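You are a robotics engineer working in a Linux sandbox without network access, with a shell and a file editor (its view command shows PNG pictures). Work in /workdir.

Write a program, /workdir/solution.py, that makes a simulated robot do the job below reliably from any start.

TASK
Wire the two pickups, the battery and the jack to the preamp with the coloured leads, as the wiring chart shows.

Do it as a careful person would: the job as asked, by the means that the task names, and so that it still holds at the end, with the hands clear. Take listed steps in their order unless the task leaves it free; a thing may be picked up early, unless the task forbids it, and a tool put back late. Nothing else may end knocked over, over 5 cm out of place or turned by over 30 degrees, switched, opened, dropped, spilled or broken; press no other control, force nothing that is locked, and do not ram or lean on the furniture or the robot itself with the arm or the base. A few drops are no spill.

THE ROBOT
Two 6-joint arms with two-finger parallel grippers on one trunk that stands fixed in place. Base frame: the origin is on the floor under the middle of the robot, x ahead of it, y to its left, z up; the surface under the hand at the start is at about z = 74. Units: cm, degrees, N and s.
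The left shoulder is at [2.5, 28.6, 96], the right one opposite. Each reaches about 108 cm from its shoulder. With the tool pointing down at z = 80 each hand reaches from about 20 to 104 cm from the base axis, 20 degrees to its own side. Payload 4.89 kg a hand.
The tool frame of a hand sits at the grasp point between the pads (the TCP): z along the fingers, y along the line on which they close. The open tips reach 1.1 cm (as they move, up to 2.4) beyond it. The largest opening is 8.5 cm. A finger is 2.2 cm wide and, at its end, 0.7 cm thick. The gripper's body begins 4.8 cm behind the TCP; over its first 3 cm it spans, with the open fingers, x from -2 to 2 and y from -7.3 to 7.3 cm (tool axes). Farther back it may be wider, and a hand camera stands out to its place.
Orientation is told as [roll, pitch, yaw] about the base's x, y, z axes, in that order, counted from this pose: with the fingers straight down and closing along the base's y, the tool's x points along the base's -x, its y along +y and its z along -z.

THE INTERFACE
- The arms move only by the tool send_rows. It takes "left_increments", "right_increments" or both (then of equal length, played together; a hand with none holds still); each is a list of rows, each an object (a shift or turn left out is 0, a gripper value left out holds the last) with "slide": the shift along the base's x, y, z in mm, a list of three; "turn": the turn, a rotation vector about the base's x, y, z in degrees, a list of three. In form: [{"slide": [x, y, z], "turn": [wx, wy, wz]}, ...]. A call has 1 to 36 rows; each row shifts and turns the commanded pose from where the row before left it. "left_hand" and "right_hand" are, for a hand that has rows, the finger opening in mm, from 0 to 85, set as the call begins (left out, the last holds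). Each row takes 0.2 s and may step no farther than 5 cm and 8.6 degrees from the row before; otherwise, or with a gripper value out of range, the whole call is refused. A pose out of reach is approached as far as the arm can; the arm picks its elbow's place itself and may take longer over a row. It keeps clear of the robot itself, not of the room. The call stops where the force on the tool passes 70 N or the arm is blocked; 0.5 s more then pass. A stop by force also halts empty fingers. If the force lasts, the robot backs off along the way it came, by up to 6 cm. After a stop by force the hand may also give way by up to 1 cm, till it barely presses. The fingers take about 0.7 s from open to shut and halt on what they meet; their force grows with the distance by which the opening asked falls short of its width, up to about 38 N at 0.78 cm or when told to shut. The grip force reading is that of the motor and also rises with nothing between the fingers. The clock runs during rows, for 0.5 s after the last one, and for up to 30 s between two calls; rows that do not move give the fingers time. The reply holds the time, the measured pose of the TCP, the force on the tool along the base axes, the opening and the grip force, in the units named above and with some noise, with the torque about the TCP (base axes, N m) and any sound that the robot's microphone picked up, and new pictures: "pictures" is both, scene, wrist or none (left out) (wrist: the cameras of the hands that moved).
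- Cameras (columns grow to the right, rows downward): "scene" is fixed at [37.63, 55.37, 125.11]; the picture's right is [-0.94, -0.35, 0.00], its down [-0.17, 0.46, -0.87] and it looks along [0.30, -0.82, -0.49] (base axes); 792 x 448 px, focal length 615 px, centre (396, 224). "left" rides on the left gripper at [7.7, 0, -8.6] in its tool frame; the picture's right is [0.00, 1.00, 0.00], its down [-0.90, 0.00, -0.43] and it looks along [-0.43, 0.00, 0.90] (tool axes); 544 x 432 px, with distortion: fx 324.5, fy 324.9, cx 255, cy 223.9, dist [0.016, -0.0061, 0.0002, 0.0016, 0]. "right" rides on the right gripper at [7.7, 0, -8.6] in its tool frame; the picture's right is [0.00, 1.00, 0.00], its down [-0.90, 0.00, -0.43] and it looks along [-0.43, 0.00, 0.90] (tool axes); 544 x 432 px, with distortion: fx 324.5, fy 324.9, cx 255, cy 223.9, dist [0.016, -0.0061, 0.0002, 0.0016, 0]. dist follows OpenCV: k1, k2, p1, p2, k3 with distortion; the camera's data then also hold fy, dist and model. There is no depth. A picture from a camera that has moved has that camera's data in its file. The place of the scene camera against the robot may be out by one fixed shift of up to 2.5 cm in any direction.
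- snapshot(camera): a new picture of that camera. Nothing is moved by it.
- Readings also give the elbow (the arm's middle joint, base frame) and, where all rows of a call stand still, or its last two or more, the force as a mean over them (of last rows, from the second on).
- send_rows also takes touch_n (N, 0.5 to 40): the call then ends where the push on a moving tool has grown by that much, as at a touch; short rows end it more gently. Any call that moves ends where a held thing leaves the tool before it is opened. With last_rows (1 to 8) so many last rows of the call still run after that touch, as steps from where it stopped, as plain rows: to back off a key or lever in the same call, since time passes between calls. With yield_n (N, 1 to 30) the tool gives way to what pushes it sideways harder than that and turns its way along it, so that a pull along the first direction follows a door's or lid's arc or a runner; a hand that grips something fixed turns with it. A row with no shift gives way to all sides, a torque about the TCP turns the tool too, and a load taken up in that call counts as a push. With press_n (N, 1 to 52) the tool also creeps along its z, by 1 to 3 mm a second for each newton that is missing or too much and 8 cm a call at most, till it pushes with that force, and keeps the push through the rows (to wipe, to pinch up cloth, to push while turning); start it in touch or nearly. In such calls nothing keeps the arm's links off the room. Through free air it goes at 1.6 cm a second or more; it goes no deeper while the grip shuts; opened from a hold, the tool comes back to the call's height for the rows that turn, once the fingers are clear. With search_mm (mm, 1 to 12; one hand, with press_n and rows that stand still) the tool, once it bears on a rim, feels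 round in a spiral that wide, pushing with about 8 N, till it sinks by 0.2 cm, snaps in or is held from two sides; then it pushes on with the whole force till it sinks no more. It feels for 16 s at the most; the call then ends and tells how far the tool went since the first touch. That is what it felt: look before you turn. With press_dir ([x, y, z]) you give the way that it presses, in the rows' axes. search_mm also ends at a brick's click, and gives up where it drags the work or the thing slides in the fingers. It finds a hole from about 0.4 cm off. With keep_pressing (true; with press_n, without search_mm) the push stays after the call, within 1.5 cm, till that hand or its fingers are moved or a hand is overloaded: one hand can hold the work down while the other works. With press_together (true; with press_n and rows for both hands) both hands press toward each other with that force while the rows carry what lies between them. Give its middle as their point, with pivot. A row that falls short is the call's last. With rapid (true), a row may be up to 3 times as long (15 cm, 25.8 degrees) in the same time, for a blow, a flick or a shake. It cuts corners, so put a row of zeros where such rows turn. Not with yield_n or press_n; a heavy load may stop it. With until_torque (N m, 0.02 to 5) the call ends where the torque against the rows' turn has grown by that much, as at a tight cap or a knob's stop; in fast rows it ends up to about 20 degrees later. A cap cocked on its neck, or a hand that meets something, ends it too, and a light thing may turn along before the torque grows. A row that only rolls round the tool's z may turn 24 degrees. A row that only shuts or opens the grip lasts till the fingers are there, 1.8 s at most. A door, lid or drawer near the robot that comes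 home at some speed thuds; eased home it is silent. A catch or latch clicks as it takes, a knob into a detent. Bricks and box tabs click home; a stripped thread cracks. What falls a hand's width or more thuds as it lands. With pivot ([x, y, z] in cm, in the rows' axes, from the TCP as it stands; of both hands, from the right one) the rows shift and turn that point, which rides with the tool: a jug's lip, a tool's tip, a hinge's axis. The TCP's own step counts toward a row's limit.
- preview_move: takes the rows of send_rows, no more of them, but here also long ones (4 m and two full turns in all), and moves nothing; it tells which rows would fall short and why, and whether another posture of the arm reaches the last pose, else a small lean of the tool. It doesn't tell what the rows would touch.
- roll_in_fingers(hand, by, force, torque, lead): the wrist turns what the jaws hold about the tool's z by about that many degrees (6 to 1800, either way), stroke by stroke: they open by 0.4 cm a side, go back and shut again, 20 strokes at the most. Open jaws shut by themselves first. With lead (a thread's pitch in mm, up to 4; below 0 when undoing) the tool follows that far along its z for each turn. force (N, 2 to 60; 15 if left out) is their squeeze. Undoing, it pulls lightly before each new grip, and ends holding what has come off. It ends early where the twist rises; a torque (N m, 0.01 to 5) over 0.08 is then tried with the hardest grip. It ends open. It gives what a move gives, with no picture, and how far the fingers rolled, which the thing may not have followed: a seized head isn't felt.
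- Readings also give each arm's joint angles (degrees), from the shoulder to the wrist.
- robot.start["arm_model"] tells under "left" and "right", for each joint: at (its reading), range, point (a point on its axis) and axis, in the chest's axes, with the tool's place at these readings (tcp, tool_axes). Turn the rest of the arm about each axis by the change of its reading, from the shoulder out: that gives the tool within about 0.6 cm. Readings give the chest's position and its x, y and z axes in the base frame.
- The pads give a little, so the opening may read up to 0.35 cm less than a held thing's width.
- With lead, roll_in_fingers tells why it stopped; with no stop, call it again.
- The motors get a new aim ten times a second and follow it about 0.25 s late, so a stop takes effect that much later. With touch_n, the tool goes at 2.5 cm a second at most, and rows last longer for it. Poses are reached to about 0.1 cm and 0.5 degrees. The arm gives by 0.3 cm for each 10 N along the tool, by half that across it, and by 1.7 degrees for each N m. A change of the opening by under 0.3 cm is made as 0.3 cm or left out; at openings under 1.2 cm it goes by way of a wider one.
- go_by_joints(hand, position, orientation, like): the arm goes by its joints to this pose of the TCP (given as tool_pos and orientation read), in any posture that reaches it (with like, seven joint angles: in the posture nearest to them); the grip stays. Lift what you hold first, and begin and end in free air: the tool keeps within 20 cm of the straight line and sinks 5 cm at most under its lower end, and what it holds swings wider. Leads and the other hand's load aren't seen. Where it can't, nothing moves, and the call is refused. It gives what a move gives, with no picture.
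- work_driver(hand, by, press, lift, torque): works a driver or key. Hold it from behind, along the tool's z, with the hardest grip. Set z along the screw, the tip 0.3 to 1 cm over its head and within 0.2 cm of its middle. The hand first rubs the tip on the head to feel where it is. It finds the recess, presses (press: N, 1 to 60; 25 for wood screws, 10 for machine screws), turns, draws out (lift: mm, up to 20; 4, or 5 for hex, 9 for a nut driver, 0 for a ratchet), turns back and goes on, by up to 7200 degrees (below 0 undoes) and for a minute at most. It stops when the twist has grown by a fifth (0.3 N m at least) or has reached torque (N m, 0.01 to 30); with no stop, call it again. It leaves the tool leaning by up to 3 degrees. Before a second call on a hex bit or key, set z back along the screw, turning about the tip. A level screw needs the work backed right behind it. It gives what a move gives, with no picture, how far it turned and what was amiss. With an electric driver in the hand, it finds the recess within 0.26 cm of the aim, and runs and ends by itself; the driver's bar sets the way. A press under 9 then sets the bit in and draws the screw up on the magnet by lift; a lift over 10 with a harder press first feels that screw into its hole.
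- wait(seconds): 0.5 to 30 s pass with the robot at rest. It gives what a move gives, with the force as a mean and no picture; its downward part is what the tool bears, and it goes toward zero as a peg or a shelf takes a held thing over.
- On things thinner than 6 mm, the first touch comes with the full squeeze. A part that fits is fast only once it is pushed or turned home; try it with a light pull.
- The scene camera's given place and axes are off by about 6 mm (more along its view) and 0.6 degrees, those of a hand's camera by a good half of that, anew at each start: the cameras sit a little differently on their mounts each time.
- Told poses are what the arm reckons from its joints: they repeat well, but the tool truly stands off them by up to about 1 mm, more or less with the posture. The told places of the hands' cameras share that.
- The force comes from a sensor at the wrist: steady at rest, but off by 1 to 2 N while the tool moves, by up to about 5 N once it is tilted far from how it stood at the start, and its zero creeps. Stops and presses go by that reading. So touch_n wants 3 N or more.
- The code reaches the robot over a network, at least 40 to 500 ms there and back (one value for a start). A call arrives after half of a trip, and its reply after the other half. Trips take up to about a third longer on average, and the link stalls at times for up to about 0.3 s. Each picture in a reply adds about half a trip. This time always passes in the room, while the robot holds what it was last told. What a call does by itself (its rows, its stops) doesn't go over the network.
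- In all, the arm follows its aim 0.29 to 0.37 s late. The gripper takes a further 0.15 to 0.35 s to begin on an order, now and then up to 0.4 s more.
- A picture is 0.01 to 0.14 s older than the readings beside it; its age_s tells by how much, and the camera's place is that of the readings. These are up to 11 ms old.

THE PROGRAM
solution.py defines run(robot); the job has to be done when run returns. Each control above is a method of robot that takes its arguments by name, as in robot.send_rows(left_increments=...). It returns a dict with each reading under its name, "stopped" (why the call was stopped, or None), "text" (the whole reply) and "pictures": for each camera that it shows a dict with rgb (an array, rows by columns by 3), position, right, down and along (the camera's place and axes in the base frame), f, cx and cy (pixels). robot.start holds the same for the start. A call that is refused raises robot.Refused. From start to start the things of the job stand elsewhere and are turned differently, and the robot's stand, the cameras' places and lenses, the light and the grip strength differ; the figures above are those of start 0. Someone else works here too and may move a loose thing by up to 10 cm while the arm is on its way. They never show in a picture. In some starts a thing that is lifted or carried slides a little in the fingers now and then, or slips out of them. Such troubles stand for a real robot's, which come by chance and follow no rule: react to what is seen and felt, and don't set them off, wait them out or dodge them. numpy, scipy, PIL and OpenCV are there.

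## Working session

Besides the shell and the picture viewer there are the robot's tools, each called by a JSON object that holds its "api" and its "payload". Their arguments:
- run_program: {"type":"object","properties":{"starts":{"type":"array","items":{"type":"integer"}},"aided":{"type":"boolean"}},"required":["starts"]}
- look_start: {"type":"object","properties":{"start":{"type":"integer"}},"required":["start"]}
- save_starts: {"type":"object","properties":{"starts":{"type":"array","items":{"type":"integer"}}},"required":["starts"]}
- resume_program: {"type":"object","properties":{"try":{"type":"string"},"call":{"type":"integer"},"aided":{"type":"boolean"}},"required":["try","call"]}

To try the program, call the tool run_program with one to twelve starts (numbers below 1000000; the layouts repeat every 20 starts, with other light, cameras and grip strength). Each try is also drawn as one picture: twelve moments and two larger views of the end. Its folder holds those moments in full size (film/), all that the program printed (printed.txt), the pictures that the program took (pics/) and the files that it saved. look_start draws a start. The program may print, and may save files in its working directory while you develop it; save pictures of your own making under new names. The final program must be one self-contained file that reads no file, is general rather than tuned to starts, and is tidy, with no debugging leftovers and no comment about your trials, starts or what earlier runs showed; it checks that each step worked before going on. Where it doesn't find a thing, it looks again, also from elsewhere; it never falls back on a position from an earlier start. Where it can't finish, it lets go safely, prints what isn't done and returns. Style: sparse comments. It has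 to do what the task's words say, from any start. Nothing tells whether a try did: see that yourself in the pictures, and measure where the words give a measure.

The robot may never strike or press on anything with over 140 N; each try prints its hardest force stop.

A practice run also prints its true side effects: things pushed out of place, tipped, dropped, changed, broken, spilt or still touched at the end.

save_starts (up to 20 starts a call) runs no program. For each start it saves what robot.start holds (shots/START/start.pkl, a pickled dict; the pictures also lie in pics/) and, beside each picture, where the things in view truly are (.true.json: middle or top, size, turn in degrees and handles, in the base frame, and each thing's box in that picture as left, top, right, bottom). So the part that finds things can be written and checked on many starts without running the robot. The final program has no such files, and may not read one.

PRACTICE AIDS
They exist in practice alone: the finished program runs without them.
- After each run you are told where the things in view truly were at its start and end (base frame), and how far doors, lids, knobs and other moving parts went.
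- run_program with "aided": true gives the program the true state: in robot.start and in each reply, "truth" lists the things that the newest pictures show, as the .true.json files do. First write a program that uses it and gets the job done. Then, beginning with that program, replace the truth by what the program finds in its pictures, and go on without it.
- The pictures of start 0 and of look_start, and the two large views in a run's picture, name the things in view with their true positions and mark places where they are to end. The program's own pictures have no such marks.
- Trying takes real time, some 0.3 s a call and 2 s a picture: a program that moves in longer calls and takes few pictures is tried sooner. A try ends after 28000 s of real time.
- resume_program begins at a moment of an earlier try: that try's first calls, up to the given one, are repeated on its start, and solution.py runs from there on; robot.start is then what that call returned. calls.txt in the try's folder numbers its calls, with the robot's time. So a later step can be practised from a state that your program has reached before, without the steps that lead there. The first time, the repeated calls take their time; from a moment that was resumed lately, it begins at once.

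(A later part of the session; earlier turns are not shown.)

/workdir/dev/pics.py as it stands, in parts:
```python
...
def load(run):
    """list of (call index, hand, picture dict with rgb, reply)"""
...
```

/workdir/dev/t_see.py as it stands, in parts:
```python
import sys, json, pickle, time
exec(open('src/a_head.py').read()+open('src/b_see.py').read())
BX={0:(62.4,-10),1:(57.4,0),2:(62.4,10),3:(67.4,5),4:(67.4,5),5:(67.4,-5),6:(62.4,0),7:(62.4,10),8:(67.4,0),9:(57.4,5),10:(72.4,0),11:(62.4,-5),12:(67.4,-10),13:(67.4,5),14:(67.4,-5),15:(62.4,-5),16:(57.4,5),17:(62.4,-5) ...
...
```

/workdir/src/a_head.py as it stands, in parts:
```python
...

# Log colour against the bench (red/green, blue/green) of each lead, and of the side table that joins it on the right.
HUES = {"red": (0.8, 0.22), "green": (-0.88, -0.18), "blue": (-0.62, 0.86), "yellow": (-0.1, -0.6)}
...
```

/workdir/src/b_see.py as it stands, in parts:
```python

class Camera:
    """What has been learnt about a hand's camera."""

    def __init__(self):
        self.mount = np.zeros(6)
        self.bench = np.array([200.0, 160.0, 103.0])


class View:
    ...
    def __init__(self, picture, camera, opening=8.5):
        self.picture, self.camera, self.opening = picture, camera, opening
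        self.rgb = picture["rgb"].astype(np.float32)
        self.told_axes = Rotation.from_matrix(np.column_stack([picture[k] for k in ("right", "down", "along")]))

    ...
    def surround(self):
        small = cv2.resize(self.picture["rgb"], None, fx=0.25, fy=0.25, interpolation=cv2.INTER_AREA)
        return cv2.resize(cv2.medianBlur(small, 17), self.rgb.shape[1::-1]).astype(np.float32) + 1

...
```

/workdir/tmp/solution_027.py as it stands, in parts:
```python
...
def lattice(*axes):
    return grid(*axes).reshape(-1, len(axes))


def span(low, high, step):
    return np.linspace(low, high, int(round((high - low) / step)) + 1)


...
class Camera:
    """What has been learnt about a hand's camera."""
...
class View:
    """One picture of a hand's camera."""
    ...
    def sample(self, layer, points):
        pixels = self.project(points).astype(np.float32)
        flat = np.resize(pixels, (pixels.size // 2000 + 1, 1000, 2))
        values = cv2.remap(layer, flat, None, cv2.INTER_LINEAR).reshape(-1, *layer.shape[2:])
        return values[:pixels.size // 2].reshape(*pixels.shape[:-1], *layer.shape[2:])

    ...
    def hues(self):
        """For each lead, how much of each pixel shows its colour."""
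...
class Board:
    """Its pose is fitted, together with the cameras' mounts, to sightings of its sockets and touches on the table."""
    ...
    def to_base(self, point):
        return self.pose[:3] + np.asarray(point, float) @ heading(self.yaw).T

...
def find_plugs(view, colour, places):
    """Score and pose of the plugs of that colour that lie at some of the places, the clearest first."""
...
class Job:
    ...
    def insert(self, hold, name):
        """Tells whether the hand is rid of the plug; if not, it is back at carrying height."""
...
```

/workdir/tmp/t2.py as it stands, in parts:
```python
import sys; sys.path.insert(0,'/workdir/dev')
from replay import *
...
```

View /workdir/tmp/m1.png

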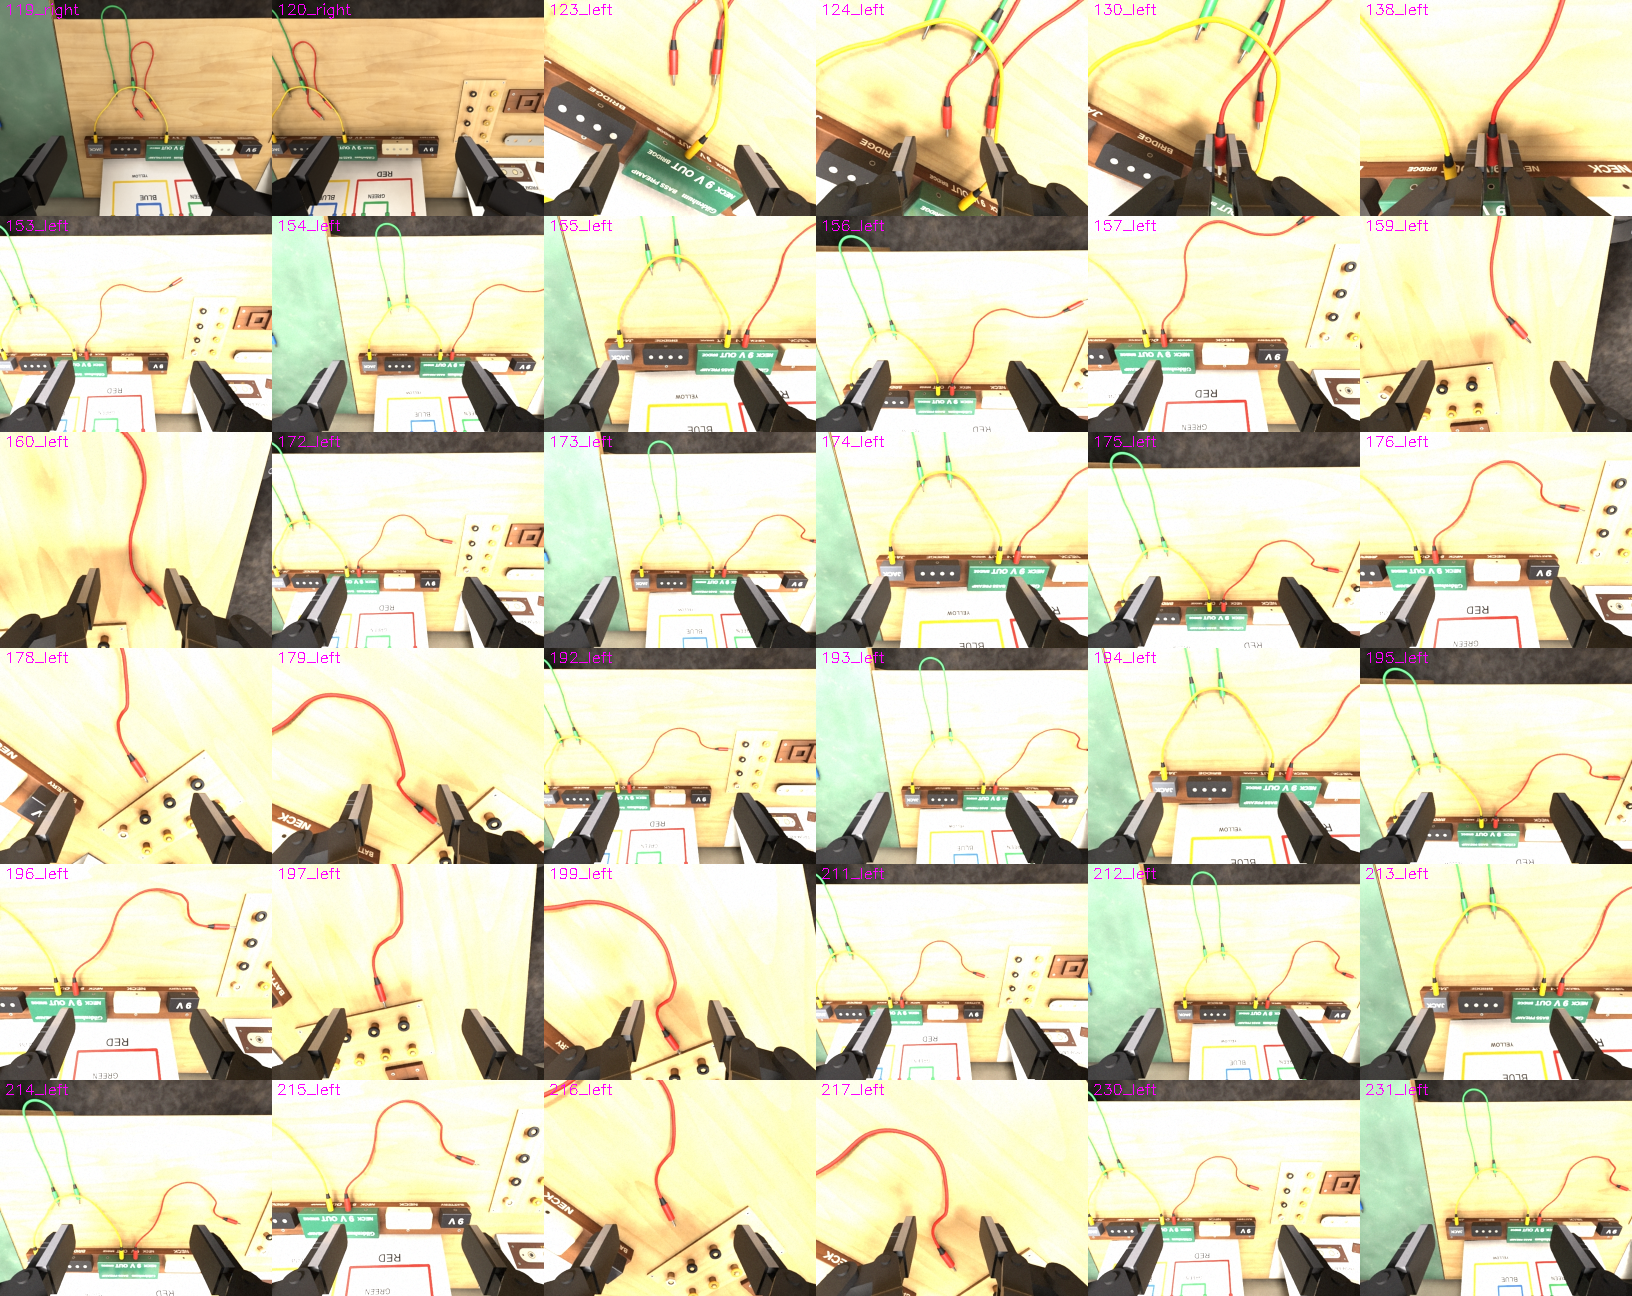

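View /workdir/tmp/m2.png

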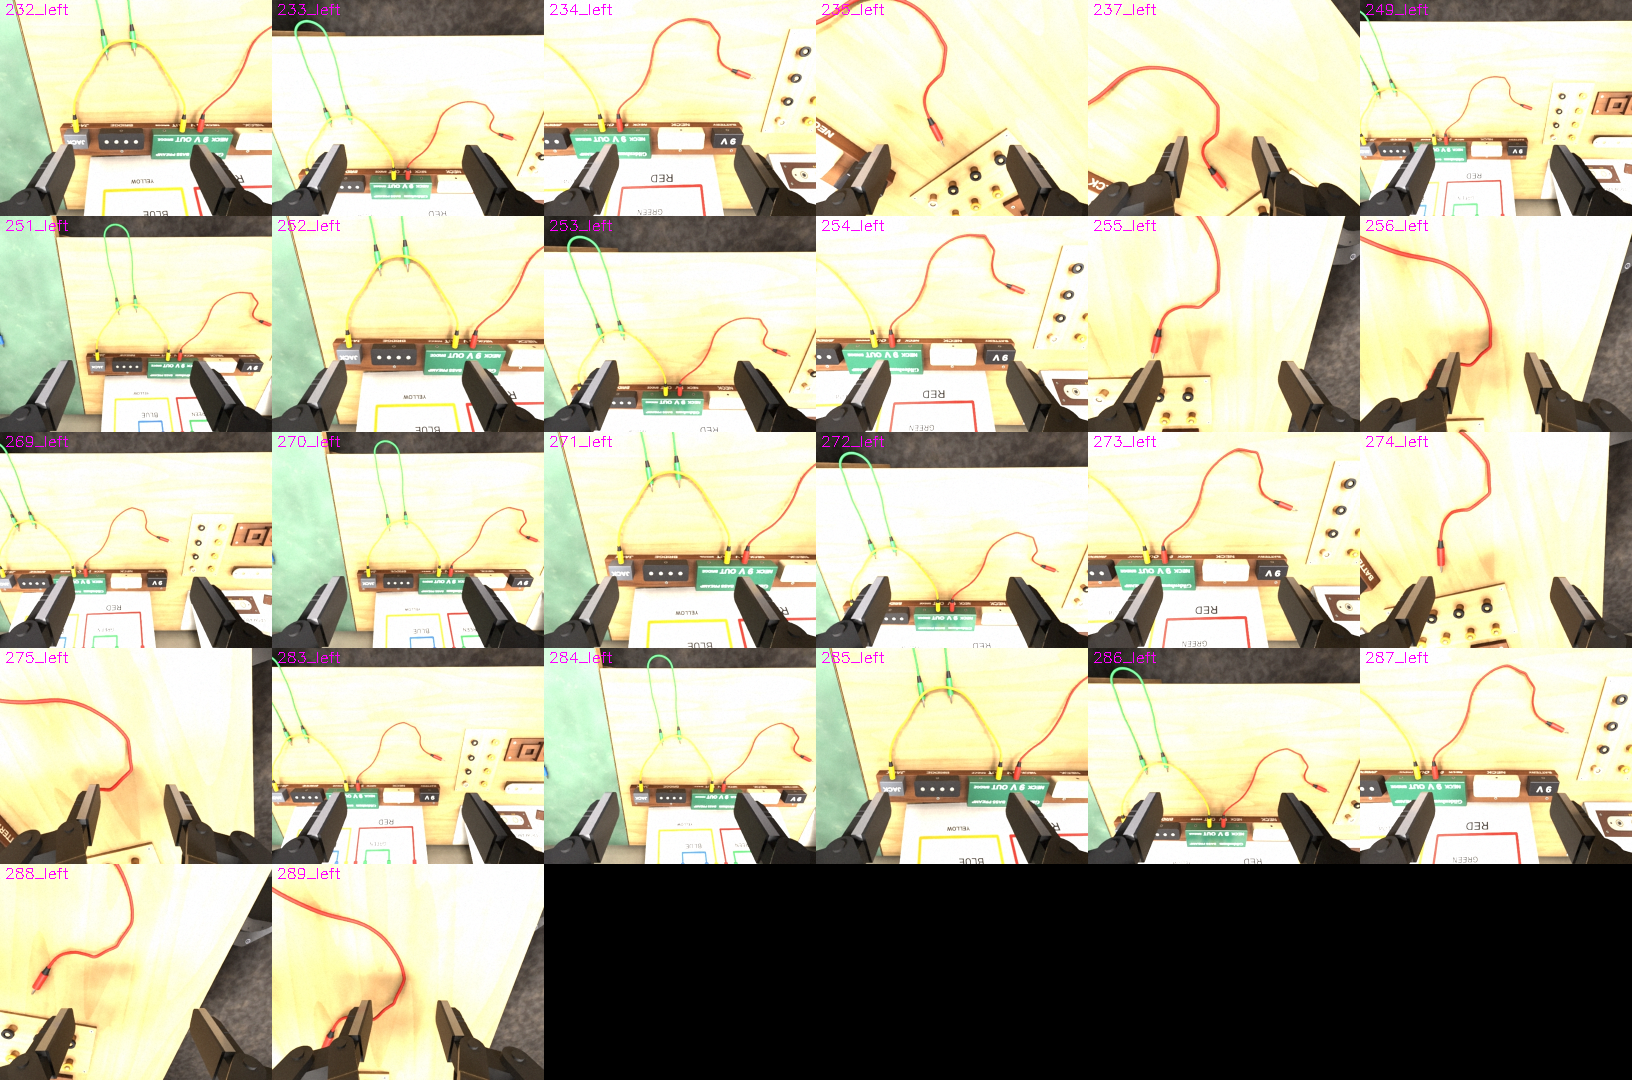

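```bash
cd /workdir; cat runs/029_start119/pics/153_left.json; echo; cat dev/pics.py; ls shots | tr '\n' ' '; python3 - <<'EOF'
import glob, os, cv2, numpy as np
rows = []
for r in sorted(glob.glob("/workdir/runs/0[12]*_start*")):
    for hand, n in (("right", 0), ("left", 0)):
        fs = [f for f in sorted(glob.glob(f"{r}/pics/*_{hand}.png")) if not os.path.basename(f).startswith("000")]
        if len(fs) < 5: continue
        im = cv2.imread(fs[0])[..., ::-1]
        b = np.median(im[60:200, 130:400], (0, 1))
        rows.append((b[1], b, os.path.basename(r), hand))
rows.sort(key=lambda x: x[0])
seen = set(); rows = [r for r in rows if (r[2].split("_")[1], r[3]) not in seen and not seen.add((r[2].split("_")[1], r[3]))]
print(len(rows))
for r in rows[:8] + rows[-16:]: print(r[1], r[2], r[3])
print(np.percentile([r[0] for r in rows], [5, 25, 50, 75, 95]))
EOF
```

```text
{"position": [47.87, 14.25, 116.6], "right": [0.0069, 1.0, -0.0041], "down": [0.9014, -0.0044, 0.4329], "along": [0.4328, -0.0067, -0.9014], "f": 324.5, "cx": 255.0, "cy": 223.9, "fy": 324.9, "dist": [0.016, -0.0061, 0.0002, 0.0016, 0], "model": "radial", "age_s": 0.036}
import pickle, glob, json, re, numpy as np, cv2
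def load(run):
    """list of (call index, hand, picture dict with rgb, reply)"""
    L=pickle.load(open(run+'/log.pkl','rb'))
    files={}
    for f in sorted(glob.glob(run+'/pics/*.png')):
        m=re.search(r'(\d+)_(\w+)\.png',f)
        if int(m[1])>0: files.setdefault(m[2],[]).append(f)
    out=[];n={}
    for i,(name,k,r) in enumerate(L):
        for h,p in r['pictures'].items():
            j=n.get(h,0);n[h]=j+1
            out.append((i+1,h,dict(p,file=files[h][j]),r))
    return out
def rgb(p):
    p['rgb']=cv2.imread(p['file'])[...,::-1].copy();return p
0 1 10 11 12 13 14 15 16 17 18 19 2 20 21 22 23 24 25 26 27 28 29 3 30 31 32 33 34 35 36 37 38 39 4 40 41 42 43 44 45 46 47 48 49 5 50 51 52 53 54 55 56 57 58 59 6 7 8 9 186
[121.  94.  58.] 026_start65 left
[145. 107.  65.] 026_start71 left
[142. 114.  79.] 028_start109 left
[158. 120.  75.] 013_start26 left
[169. 122.  73.] 024_start81 left
[154. 122.  81.] 029_start115 left
[160. 124.  77.] 020_start86 left
[173. 125.  76.] 010_start9 right
[235. 182. 117.] 020_start82 left
[221. 183. 123.] 021_start94 left
[235. 184. 121.] 015_start67 right
[224. 185. 121.] 014_start42 right
[232. 186. 130.] 014_start47 right
[236. 189. 127.] 027_start100 right
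[240. 190. 125.] 020_start83 right
[243. 191. 121.] 028_start110 right
[251. 193. 117.] 010_start3 right
[238. 194. 128.] 024_start87 right
[249. 198. 128.] 014_start52 left
[251. 203. 134.] 015_start60 left
[253. 204. 126.] 015_start72 left
[253. 208. 130.] 013_start32 right
[255. 224. 152.] 015_start60 right
[255. 254. 207.] 029_start119 left
[129.   141.   151.   165.   189.75]
```

```bash
cd /workdir && mkdir -p dev && cat > dev/t_over.py <<'EOF'
import sys, json, cv2, numpy as np, importlib.util
def module(path):
    spec = importlib.util.spec_from_file_location("sol", path); m = importlib.util.module_from_spec(spec); sys.modules["sol"] = m; spec.loader.exec_module(m); return m
def picture(f):
    p = {k: (np.array(v) if isinstance(v, list) else v) for k, v in json.load(open(f[:-4] + ".json")).items()}
    p["rgb"] = cv2.imread(f)[..., ::-1].copy(); return p
EOF
cat > tmp/o1.py <<'EOF'
import sys; sys.path.insert(0, "/workdir/dev")
from t_over import *
S = module("/workdir/tmp/solution_027.py")
r = "/workdir/runs/029_start119/pics/"
board = S.Board([76.5, 0, 74, 0]); cam = S.Camera()
v = S.View(picture(r + "012_left.png"), cam)
bench = board.to_base(S.lattice(S.span(-14, -2, 0.5), S.span(-20, 20, 0.5), [0]))
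cam.bench = np.median(v.sample(v.rgb, bench[v.sample(v.clear, bench) > 0.99]), 0); print(cam.bench)
places = board.to_base(S.lattice(S.span(-33, -0.7, 0.3), S.span(-30, 45, 0.3), [0.5]))
tiles = []
for n in (153, 156, 157, 159, 176):
    v = S.View(picture(r + f"{n}_left.png"), cam)
    print(n, [(round(float(s), 2), (p - board.pose).round(1).tolist()) for s, p in S.find_plugs(v, "red", places)])
    if n in (153, 157):
        g = lambda a: np.uint8(np.dstack([a] * 3) * 255)
        tiles.append(np.hstack([v.picture["rgb"][..., ::-1], g(v.hues["red"]), g(v.dark)]))
        tiles.append(np.hstack([g(v.hues["yellow"]), g(v.hues["green"]), g(v.clutter)]))
cv2.imwrite("/workdir/tmp/m.png", np.vstack(tiles))
EOF
python3 tmp/o1.py
```

```text
[254.375   254.1875  207.76953]
153 []
156 []
157 []
159 [(0.46, [-21.9, 26.5, 0.5, 123.8])]
176 []
```

View /workdir/tmp/m.png

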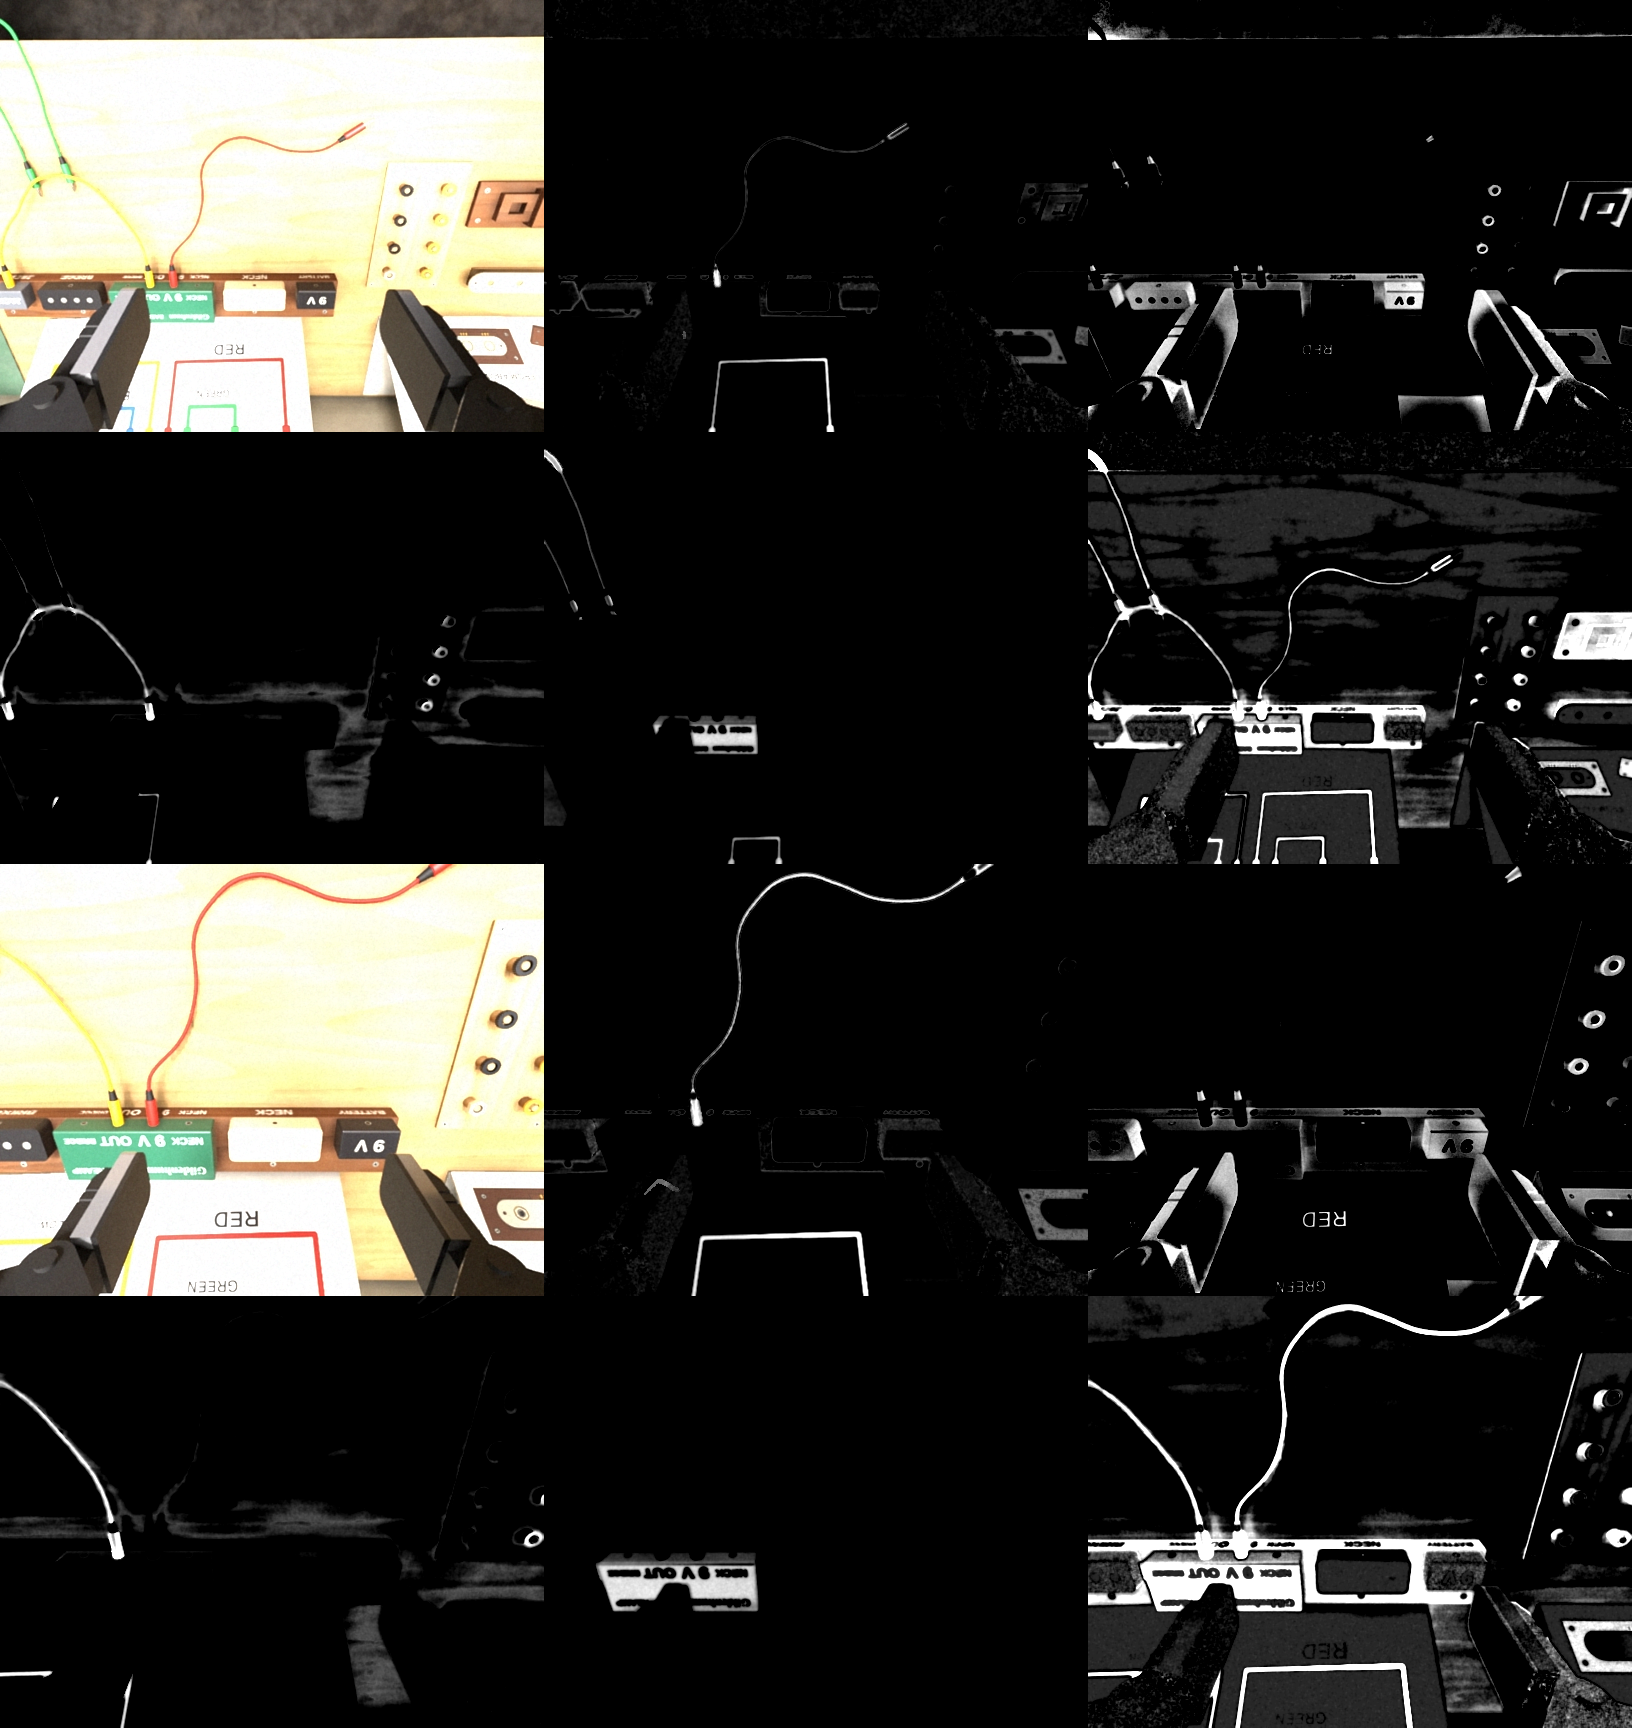

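{"api": "save_starts", "payload": {"starts": [200,201,202,203,204,205,206,207,208,209,210,211,212,213,214,215,216,217,218,219]}}

```text
shots/200: start.pkl, pics/000_scene.true.json, pics/000_right.true.json, pics/000_left.true.json
shots/201: start.pkl, pics/000_scene.true.json, pics/000_right.true.json, pics/000_left.true.json
shots/202: start.pkl, pics/000_scene.true.json, pics/000_right.true.json, pics/000_left.true.json
shots/203: start.pkl, pics/000_scene.true.json, pics/000_right.true.json, pics/000_left.true.json
shots/204: start.pkl, pics/000_scene.true.json, pics/000_right.true.json, pics/000_left.true.json
shots/205: start.pkl, pics/000_scene.true.json, pics/000_right.true.json, pics/000_left.true.json
shots/206: start.pkl, pics/000_scene.true.json, pics/000_right.true.json, pics/000_left.true.json
shots/207: start.pkl, pics/000_scene.true.json, pics/000_right.true.json, pics/000_left.true.json
shots/208: start.pkl, pics/000_scene.true.json, pics/000_right.true.json, pics/000_left.true.json
shots/209: start.pkl, pics/000_scene.true.json, pics/000_right.true.json, pics/000_left.true.json
shots/210: start.pkl, pics/000_scene.true.json, pics/000_right.true.json, pics/000_left.true.json
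shots/211: start.pkl, pics/000_scene.true.json, pics/000_right.true.json, pics/000_left.true.json
shots/212: start.pkl, pics/000_scene.true.json, pics/000_right.true.json, pics/000_left.true.json
shots/213: start.pkl, pics/000_scene.true.json, pics/000_right.true.json, pics/000_left.true.json
shots/214: start.pkl, pics/000_scene.true.json, pics/000_right.true.json, pics/000_left.true.json
shots/215: start.pkl, pics/000_scene.true.json, pics/000_right.true.json, pics/000_left.true.json
shots/216: start.pkl, pics/000_scene.true.json, pics/000_right.true.json, pics/000_left.true.json
shots/217: start.pkl, pics/000_scene.true.json, pics/000_right.true.json, pics/000_left.true.json
shots/218: start.pkl, pics/000_scene.true.json, pics/000_right.true.json, pics/000_left.true.json
shots/219: start.pkl, pics/000_scene.true.json, pics/000_right.true.json, pics/000_left.true.json
```

{"api": "save_starts", "payload": {"starts": [220,221,222,223,224,225,226,227,228,229,230,231,232,233,234,235,236,237,238,239]}}

```text
shots/220: start.pkl, pics/000_scene.true.json, pics/000_right.true.json, pics/000_left.true.json
shots/221: start.pkl, pics/000_scene.true.json, pics/000_right.true.json, pics/000_left.true.json
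shots/222: start.pkl, pics/000_scene.true.json, pics/000_right.true.json, pics/000_left.true.json
shots/223: start.pkl, pics/000_scene.true.json, pics/000_right.true.json, pics/000_left.true.json
shots/224: start.pkl, pics/000_scene.true.json, pics/000_right.true.json, pics/000_left.true.json
shots/225: start.pkl, pics/000_scene.true.json, pics/000_right.true.json, pics/000_left.true.json
shots/226: start.pkl, pics/000_scene.true.json, pics/000_right.true.json, pics/000_left.true.json
shots/227: start.pkl, pics/000_scene.true.json, pics/000_right.true.json, pics/000_left.true.json
shots/228: start.pkl, pics/000_scene.true.json, pics/000_right.true.json, pics/000_left.true.json
shots/229: start.pkl, pics/000_scene.true.json, pics/000_right.true.json, pics/000_left.true.json
shots/230: start.pkl, pics/000_scene.true.json, pics/000_right.true.json, pics/000_left.true.json
shots/231: start.pkl, pics/000_scene.true.json, pics/000_right.true.json, pics/000_left.true.json
shots/232: start.pkl, pics/000_scene.true.json, pics/000_right.true.json, pics/000_left.true.json
shots/233: start.pkl, pics/000_scene.true.json, pics/000_right.true.json, pics/000_left.true.json
shots/234: start.pkl, pics/000_scene.true.json, pics/000_right.true.json, pics/000_left.true.json
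shots/235: start.pkl, pics/000_scene.true.json, pics/000_right.true.json, pics/000_left.true.json
shots/236: start.pkl, pics/000_scene.true.json, pics/000_right.true.json, pics/000_left.true.json
shots/237: start.pkl, pics/000_scene.true.json, pics/000_right.true.json, pics/000_left.true.json
shots/238: start.pkl, pics/000_scene.true.json, pics/000_right.true.json, pics/000_left.true.json
shots/239: start.pkl, pics/000_scene.true.json, pics/000_right.true.json, pics/000_left.true.json
```

{"api": "save_starts", "payload": {"starts": [240,241,242,243,244,245,246,247,248,249,250,251,252,253,254,255,256,257,258,259]}}

```text
shots/240: start.pkl, pics/000_scene.true.json, pics/000_right.true.json, pics/000_left.true.json
shots/241: start.pkl, pics/000_scene.true.json, pics/000_right.true.json, pics/000_left.true.json
shots/242: start.pkl, pics/000_scene.true.json, pics/000_right.true.json, pics/000_left.true.json
shots/243: start.pkl, pics/000_scene.true.json, pics/000_right.true.json, pics/000_left.true.json
shots/244: start.pkl, pics/000_scene.true.json, pics/000_right.true.json, pics/000_left.true.json
shots/245: start.pkl, pics/000_scene.true.json, pics/000_right.true.json, pics/000_left.true.json
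shots/246: start.pkl, pics/000_scene.true.json, pics/000_right.true.json, pics/000_left.true.json
shots/247: start.pkl, pics/000_scene.true.json, pics/000_right.true.json, pics/000_left.true.json
shots/248: start.pkl, pics/000_scene.true.json, pics/000_right.true.json, pics/000_left.true.json
shots/249: start.pkl, pics/000_scene.true.json, pics/000_right.true.json, pics/000_left.true.json
shots/250: start.pkl, pics/000_scene.true.json, pics/000_right.true.json, pics/000_left.true.json
shots/251: start.pkl, pics/000_scene.true.json, pics/000_right.true.json, pics/000_left.true.json
shots/252: start.pkl, pics/000_scene.true.json, pics/000_right.true.json, pics/000_left.true.json
shots/253: start.pkl, pics/000_scene.true.json, pics/000_right.true.json, pics/000_left.true.json
shots/254: start.pkl, pics/000_scene.true.json, pics/000_right.true.json, pics/000_left.true.json
shots/255: start.pkl, pics/000_scene.true.json, pics/000_right.true.json, pics/000_left.true.json
shots/256: start.pkl, pics/000_scene.true.json, pics/000_right.true.json, pics/000_left.true.json
shots/257: start.pkl, pics/000_scene.true.json, pics/000_right.true.json, pics/000_left.true.json
shots/258: start.pkl, pics/000_scene.true.json, pics/000_right.true.json, pics/000_left.true.json
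shots/259: start.pkl, pics/000_scene.true.json, pics/000_right.true.json, pics/000_left.true.json
```

{"api": "save_starts", "payload": {"starts": [260,261,262,263,264,265,266,267,268,269,270,271,272,273,274,275,276,277,278,279]}}

```text
shots/260: start.pkl, pics/000_scene.true.json, pics/000_right.true.json, pics/000_left.true.json
shots/261: start.pkl, pics/000_scene.true.json, pics/000_right.true.json, pics/000_left.true.json
shots/262: start.pkl, pics/000_scene.true.json, pics/000_right.true.json, pics/000_left.true.json
shots/263: start.pkl, pics/000_scene.true.json, pics/000_right.true.json, pics/000_left.true.json
shots/264: start.pkl, pics/000_scene.true.json, pics/000_right.true.json, pics/000_left.true.json
shots/265: start.pkl, pics/000_scene.true.json, pics/000_right.true.json, pics/000_left.true.json
shots/266: start.pkl, pics/000_scene.true.json, pics/000_right.true.json, pics/000_left.true.json
shots/267: start.pkl, pics/000_scene.true.json, pics/000_right.true.json, pics/000_left.true.json
shots/268: start.pkl, pics/000_scene.true.json, pics/000_right.true.json, pics/000_left.true.json
shots/269: start.pkl, pics/000_scene.true.json, pics/000_right.true.json, pics/000_left.true.json
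shots/270: start.pkl, pics/000_scene.true.json, pics/000_right.true.json, pics/000_left.true.json
shots/271: start.pkl, pics/000_scene.true.json, pics/000_right.true.json, pics/000_left.true.json
shots/272: start.pkl, pics/000_scene.true.json, pics/000_right.true.json, pics/000_left.true.json
shots/273: start.pkl, pics/000_scene.true.json, pics/000_right.true.json, pics/000_left.true.json
shots/274: start.pkl, pics/000_scene.true.json, pics/000_right.true.json, pics/000_left.true.json
shots/275: start.pkl, pics/000_scene.true.json, pics/000_right.true.json, pics/000_left.true.json
shots/276: start.pkl, pics/000_scene.true.json, pics/000_right.true.json, pics/000_left.true.json
shots/277: start.pkl, pics/000_scene.true.json, pics/000_right.true.json, pics/000_left.true.json
shots/278: start.pkl, pics/000_scene.true.json, pics/000_right.true.json, pics/000_left.true.json
shots/279: start.pkl, pics/000_scene.true.json, pics/000_right.true.json, pics/000_left.true.json
```

{"api": "save_starts", "payload": {"starts": [280,281,282,283,284,285,286,287,288,289,290,291,292,293,294,295,296,297,298,299]}}

```text
shots/280: start.pkl, pics/000_scene.true.json, pics/000_right.true.json, pics/000_left.true.json
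shots/281: start.pkl, pics/000_scene.true.json, pics/000_right.true.json, pics/000_left.true.json
shots/282: start.pkl, pics/000_scene.true.json, pics/000_right.true.json, pics/000_left.true.json
shots/283: start.pkl, pics/000_scene.true.json, pics/000_right.true.json, pics/000_left.true.json
shots/284: start.pkl, pics/000_scene.true.json, pics/000_right.true.json, pics/000_left.true.json
shots/285: start.pkl, pics/000_scene.true.json, pics/000_right.true.json, pics/000_left.true.json
shots/286: start.pkl, pics/000_scene.true.json, pics/000_right.true.json, pics/000_left.true.json
shots/287: start.pkl, pics/000_scene.true.json, pics/000_right.true.json, pics/000_left.true.json
shots/288: start.pkl, pics/000_scene.true.json, pics/000_right.true.json, pics/000_left.true.json
shots/289: start.pkl, pics/000_scene.true.json, pics/000_right.true.json, pics/000_left.true.json
shots/290: start.pkl, pics/000_scene.true.json, pics/000_right.true.json, pics/000_left.true.json
shots/291: start.pkl, pics/000_scene.true.json, pics/000_right.true.json, pics/000_left.true.json
shots/292: start.pkl, pics/000_scene.true.json, pics/000_right.true.json, pics/000_left.true.json
shots/293: start.pkl, pics/000_scene.true.json, pics/000_right.true.json, pics/000_left.true.json
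shots/294: start.pkl, pics/000_scene.true.json, pics/000_right.true.json, pics/000_left.true.json
shots/295: start.pkl, pics/000_scene.true.json, pics/000_right.true.json, pics/000_left.true.json
shots/296: start.pkl, pics/000_scene.true.json, pics/000_right.true.json, pics/000_left.true.json
shots/297: start.pkl, pics/000_scene.true.json, pics/000_right.true.json, pics/000_left.true.json
shots/298: start.pkl, pics/000_scene.true.json, pics/000_right.true.json, pics/000_left.true.json
shots/299: start.pkl, pics/000_scene.true.json, pics/000_right.true.json, pics/000_left.true.json
```

```bash
cd /workdir && cat > dev/exposure.py <<'EOF'
import glob, os, cv2, numpy as np
rows = []
for d in glob.glob("/workdir/shots/*"):
    for hand in ("left", "right"):
        im = cv2.imread(f"{d}/pics/000_{hand}.png")[..., ::-1].astype(np.float32)
        px = cv2.blur(im, (5, 5))[20:250].reshape(-1, 3)
        wood = px[(px[:, 0] >= 0.98 * px[:, 1]) & (px[:, 2] < 0.9 * px[:, 1]) & (px[:, 0] < 1.5 * px[:, 1]) & (px[:, 1] > 0.5 * np.percentile(px[:, 1], 90))]
        if len(wood) > 5000: rows.append((np.median(wood, 0).round(), os.path.basename(d), hand, len(wood)))
rows.sort(key=lambda r: r[0][1]); print(len(rows))
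for r in rows[:7] + rows[-12:]: print(*r)
ok = np.array([r[0] for r in rows if r[0][0] < 240])
print("R/G", np.percentile(ok[:, 0] / ok[:, 1], [0, 5, 50, 95, 100]).round(2), "B/G", np.percentile(ok[:, 2] / ok[:, 1], [0, 5, 50, 95, 100]).round(2))
EOF
python3 dev/exposure.py; python3 - <<'EOF'
import cv2, numpy as np
im = cv2.imread("/workdir/runs/029_start119/pics/153_left.png")[..., ::-1]
print(np.percentile(im[50:110, 200:500].reshape(-1, 3), [0, 1, 10, 50, 90], axis=0))
print(im[122:144:2, 338:368:3, 0]); print(im[122:144:2, 338:368:3, 1]); print(im[122:144:2, 338:368:3, 2])
print(im[200, 197:208].T)
EOF
```

```text
320
[40. 31. 18.] 38 right 70854
[136. 111.  75.] 229 left 115116
[163. 123.  77.] 18 left 109461
[151. 126.  85.] 291 right 49600
[162. 128.  84.] 57 left 107924
[167. 132.  90.] 268 left 113351
[166. 132.  85.] 51 left 107528
[254. 210. 139.] 32 left 71854
[246. 211. 145.] 39 right 75916
[254. 211. 140.] 255 right 54357
[252. 213. 147.] 59 left 93712
[252. 215. 147.] 230 right 38765
[254. 216. 146.] 265 right 51892
[254. 217. 140.] 32 right 66630
[254. 219. 145.] 298 right 59703
[254. 219. 152.] 278 right 59742
[254. 220. 147.] 246 right 63744
[254. 226. 147.] 252 right 51304
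[254. 241. 167.] 295 right 53065
R/G [1.09 1.17 1.24 1.32 1.37] B/G [0.57 0.61 0.65 0.7  0.73]
[[246. 246. 214.]
 [249. 250. 224.]
 [252. 252. 237.]
 [255. 255. 252.]
 [255. 255. 255.]]
[[255 255 255 254 255 252 255 255 238 255]
 [255 255 255 253 255 255 255 223 232 255]
 [255 255 254 255 255 255 218 249 255 243]
 [255 254 255 255 255 219 254 255 237 241]
 [255 254 255 255 215 252 255 234 244 255]
 [253 255 255 219 255 255 228 241 255 253]
 [255 255 214 255 255 228 255 255 255 255]
 [255 179 173 255 224 255 255 255 251 255]
 [237 119 151 220 255 255 250 255 254 255]
 [168 124 199 255 255 255 254 255 254 255]
 [229 254 255 255 255 254 252 255 255 255]]
[[255 255 255 253 255 253 253 251 196 253]
 [255 255 255 255 254 255 248 134 163 255]
 [253 255 255 255 255 250 130 167 246 214]
 [255 254 255 253 248 124 176 243 159 199]
 [255 255 252 252 118 174 241 153 183 255]
 [255 255 227 118 185 235 146 181 252 252]
 [253 255 121 188 230 143 212 255 252 254]
 [255 157 107 211 138 231 255 255 251 255]
 [216 107 118 129 225 255 250 255 255 255]
 [113 110 182 253 255 255 255 253 253 255]
 [159 239 255 255 254 254 253 255 255 254]]
[[255 255 249 243 245 228 222 210 155 234]
 [253 250 245 238 227 214 197  96 144 250]
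 [249 243 234 223 215 197  93 150 232 190]
 [244 232 222 210 196  90 163 233 138 159]
 [232 220 202 198  83 160 232 131 140 226]
 [213 197 170  84 171 223 123 134 208 222]
 [195 191  88 174 218 118 165 213 222 233]
 [200 116  96 198 111 186 224 240 240 250]
 [171  95 109 100 180 218 230 246 251 254]
 [ 91  99 148 215 226 231 240 248 251 254]
 [125 201 220 233 238 238 242 251 254 253]]
[[255 255 255 255 246 222 239 255 255 255 255]
 [255 255 255 254 189 146 182 250 251 255 255]
 [236 238 228 217 151 106 136 202 208 221 231]]
```

```bash
cd /workdir && cp -r src tmp/src_027 && python3 - <<'EOF'
def sub(path, old, new):
    s = open(path).read()
    assert s.count(old) == 1, (path, old, s.count(old))
    open(path, "w").write(s.replace(old, new))
A, B, J = "src/a_head.py", "src/b_see.py", "src/e_job.py"
sub(A, '''# Log colour against the bench (red/green, blue/green) of each lead''', '''BENCH = np.float32([200, 160, 104])     # its usual colour

# Log colour against the bench (red/green, blue/green) of each lead''')
sub(B, '''class Camera:''', '''def unclipped(rgb):
    """The picture, with overexposed channels raised as far as the other channels suggest for the bench."""
    red, green, blue = np.moveaxis(rgb.astype(np.float32), -1, 0)
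    green = green + np.clip((green - 238) / 8, 0, 1) * np.maximum(blue * BENCH[1] / BENCH[2] - green, 0)
    red = red + np.clip((red - 238) / 8, 0, 1) * np.maximum(green * BENCH[0] / BENCH[1] - red, 0)
    return np.dstack([red, green, blue])


class Camera:''')
sub(B, "self.bench = np.array([200.0, 160.0, 103.0])", "self.bench = BENCH")
sub(B, 'self.rgb = picture["rgb"].astype(np.float32)', 'self.rgb = unclipped(picture["rgb"])')
sub(B, "return cv2.resize(cv2.medianBlur(small, 17), self.rgb.shape[1::-1]).astype(np.float32) + 1", "return unclipped(cv2.resize(cv2.medianBlur(small, 17), self.rgb.shape[1::-1])) + 1")
EOF
cat src/[a-z]_*.py | grep -vE '^\s*note(_scene)?\(' > tmp/cand.py; sed -i 's#tmp/solution_027.py#tmp/cand.py#' tmp/o1.py; python3 tmp/o1.py; cat dev/scenes.py
```

```text
[397.8347  318.30078 207.76953]
153 []
156 []
157 []
159 []
176 []
"""dev/scenes.py RUN[,RUN] [first last]: rectified overviews with the found ends"""
from replay import *
a,b=(int(sys.argv[2]),int(sys.argv[3])) if len(sys.argv)>2 else (0,20)
ims=[]
for run in sys.argv[1].split(','):
  S=pickle.load(open(run+'/scenes.pkl','rb'));P=load(run)
  for k,s in list(enumerate(S))[a:b]:
    B=Board(s['board']);vs,_=views_of(s,P);sc=4.6
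    G=B.to_base(grid(span(-48,4,1/sc)[::-1],span(-62,38,1/sc)[::-1],[.25])[:,:,0])
    w=np.array([(v.sample(v.clear,G)>.99)/(1+distance(G,v.pose()[0]+[14,0,0])) for v in vs]).argmax(0)
    im=np.take_along_axis(np.array([v.sample(v.rgb,G) for v in vs]),w[None,...,None],0)[0].clip(0,255).astype(np.uint8)[...,::-1].copy()
    for c,es in s['ends'].items():
        for plug,cord,seen in es:
            q=B.to_board(plug[:3]);cv2.circle(im,(int((38-q[1])*sc),int((4-q[0])*sc)),12,(255,255,255) if seen else (255,0,255),1)
    cv2.putText(im,f"{run.split('start')[1]} / {k}: call {s['call']}",(4,im.shape[0]-5),0,.5,(255,0,255));ims.append(im)
while len(ims)%4: ims.append(ims[0]*0)
cv2.imwrite('tmp/m.png',np.vstack([np.hstack(ims[k:k+4]) for k in range(0,len(ims),4)]))
```

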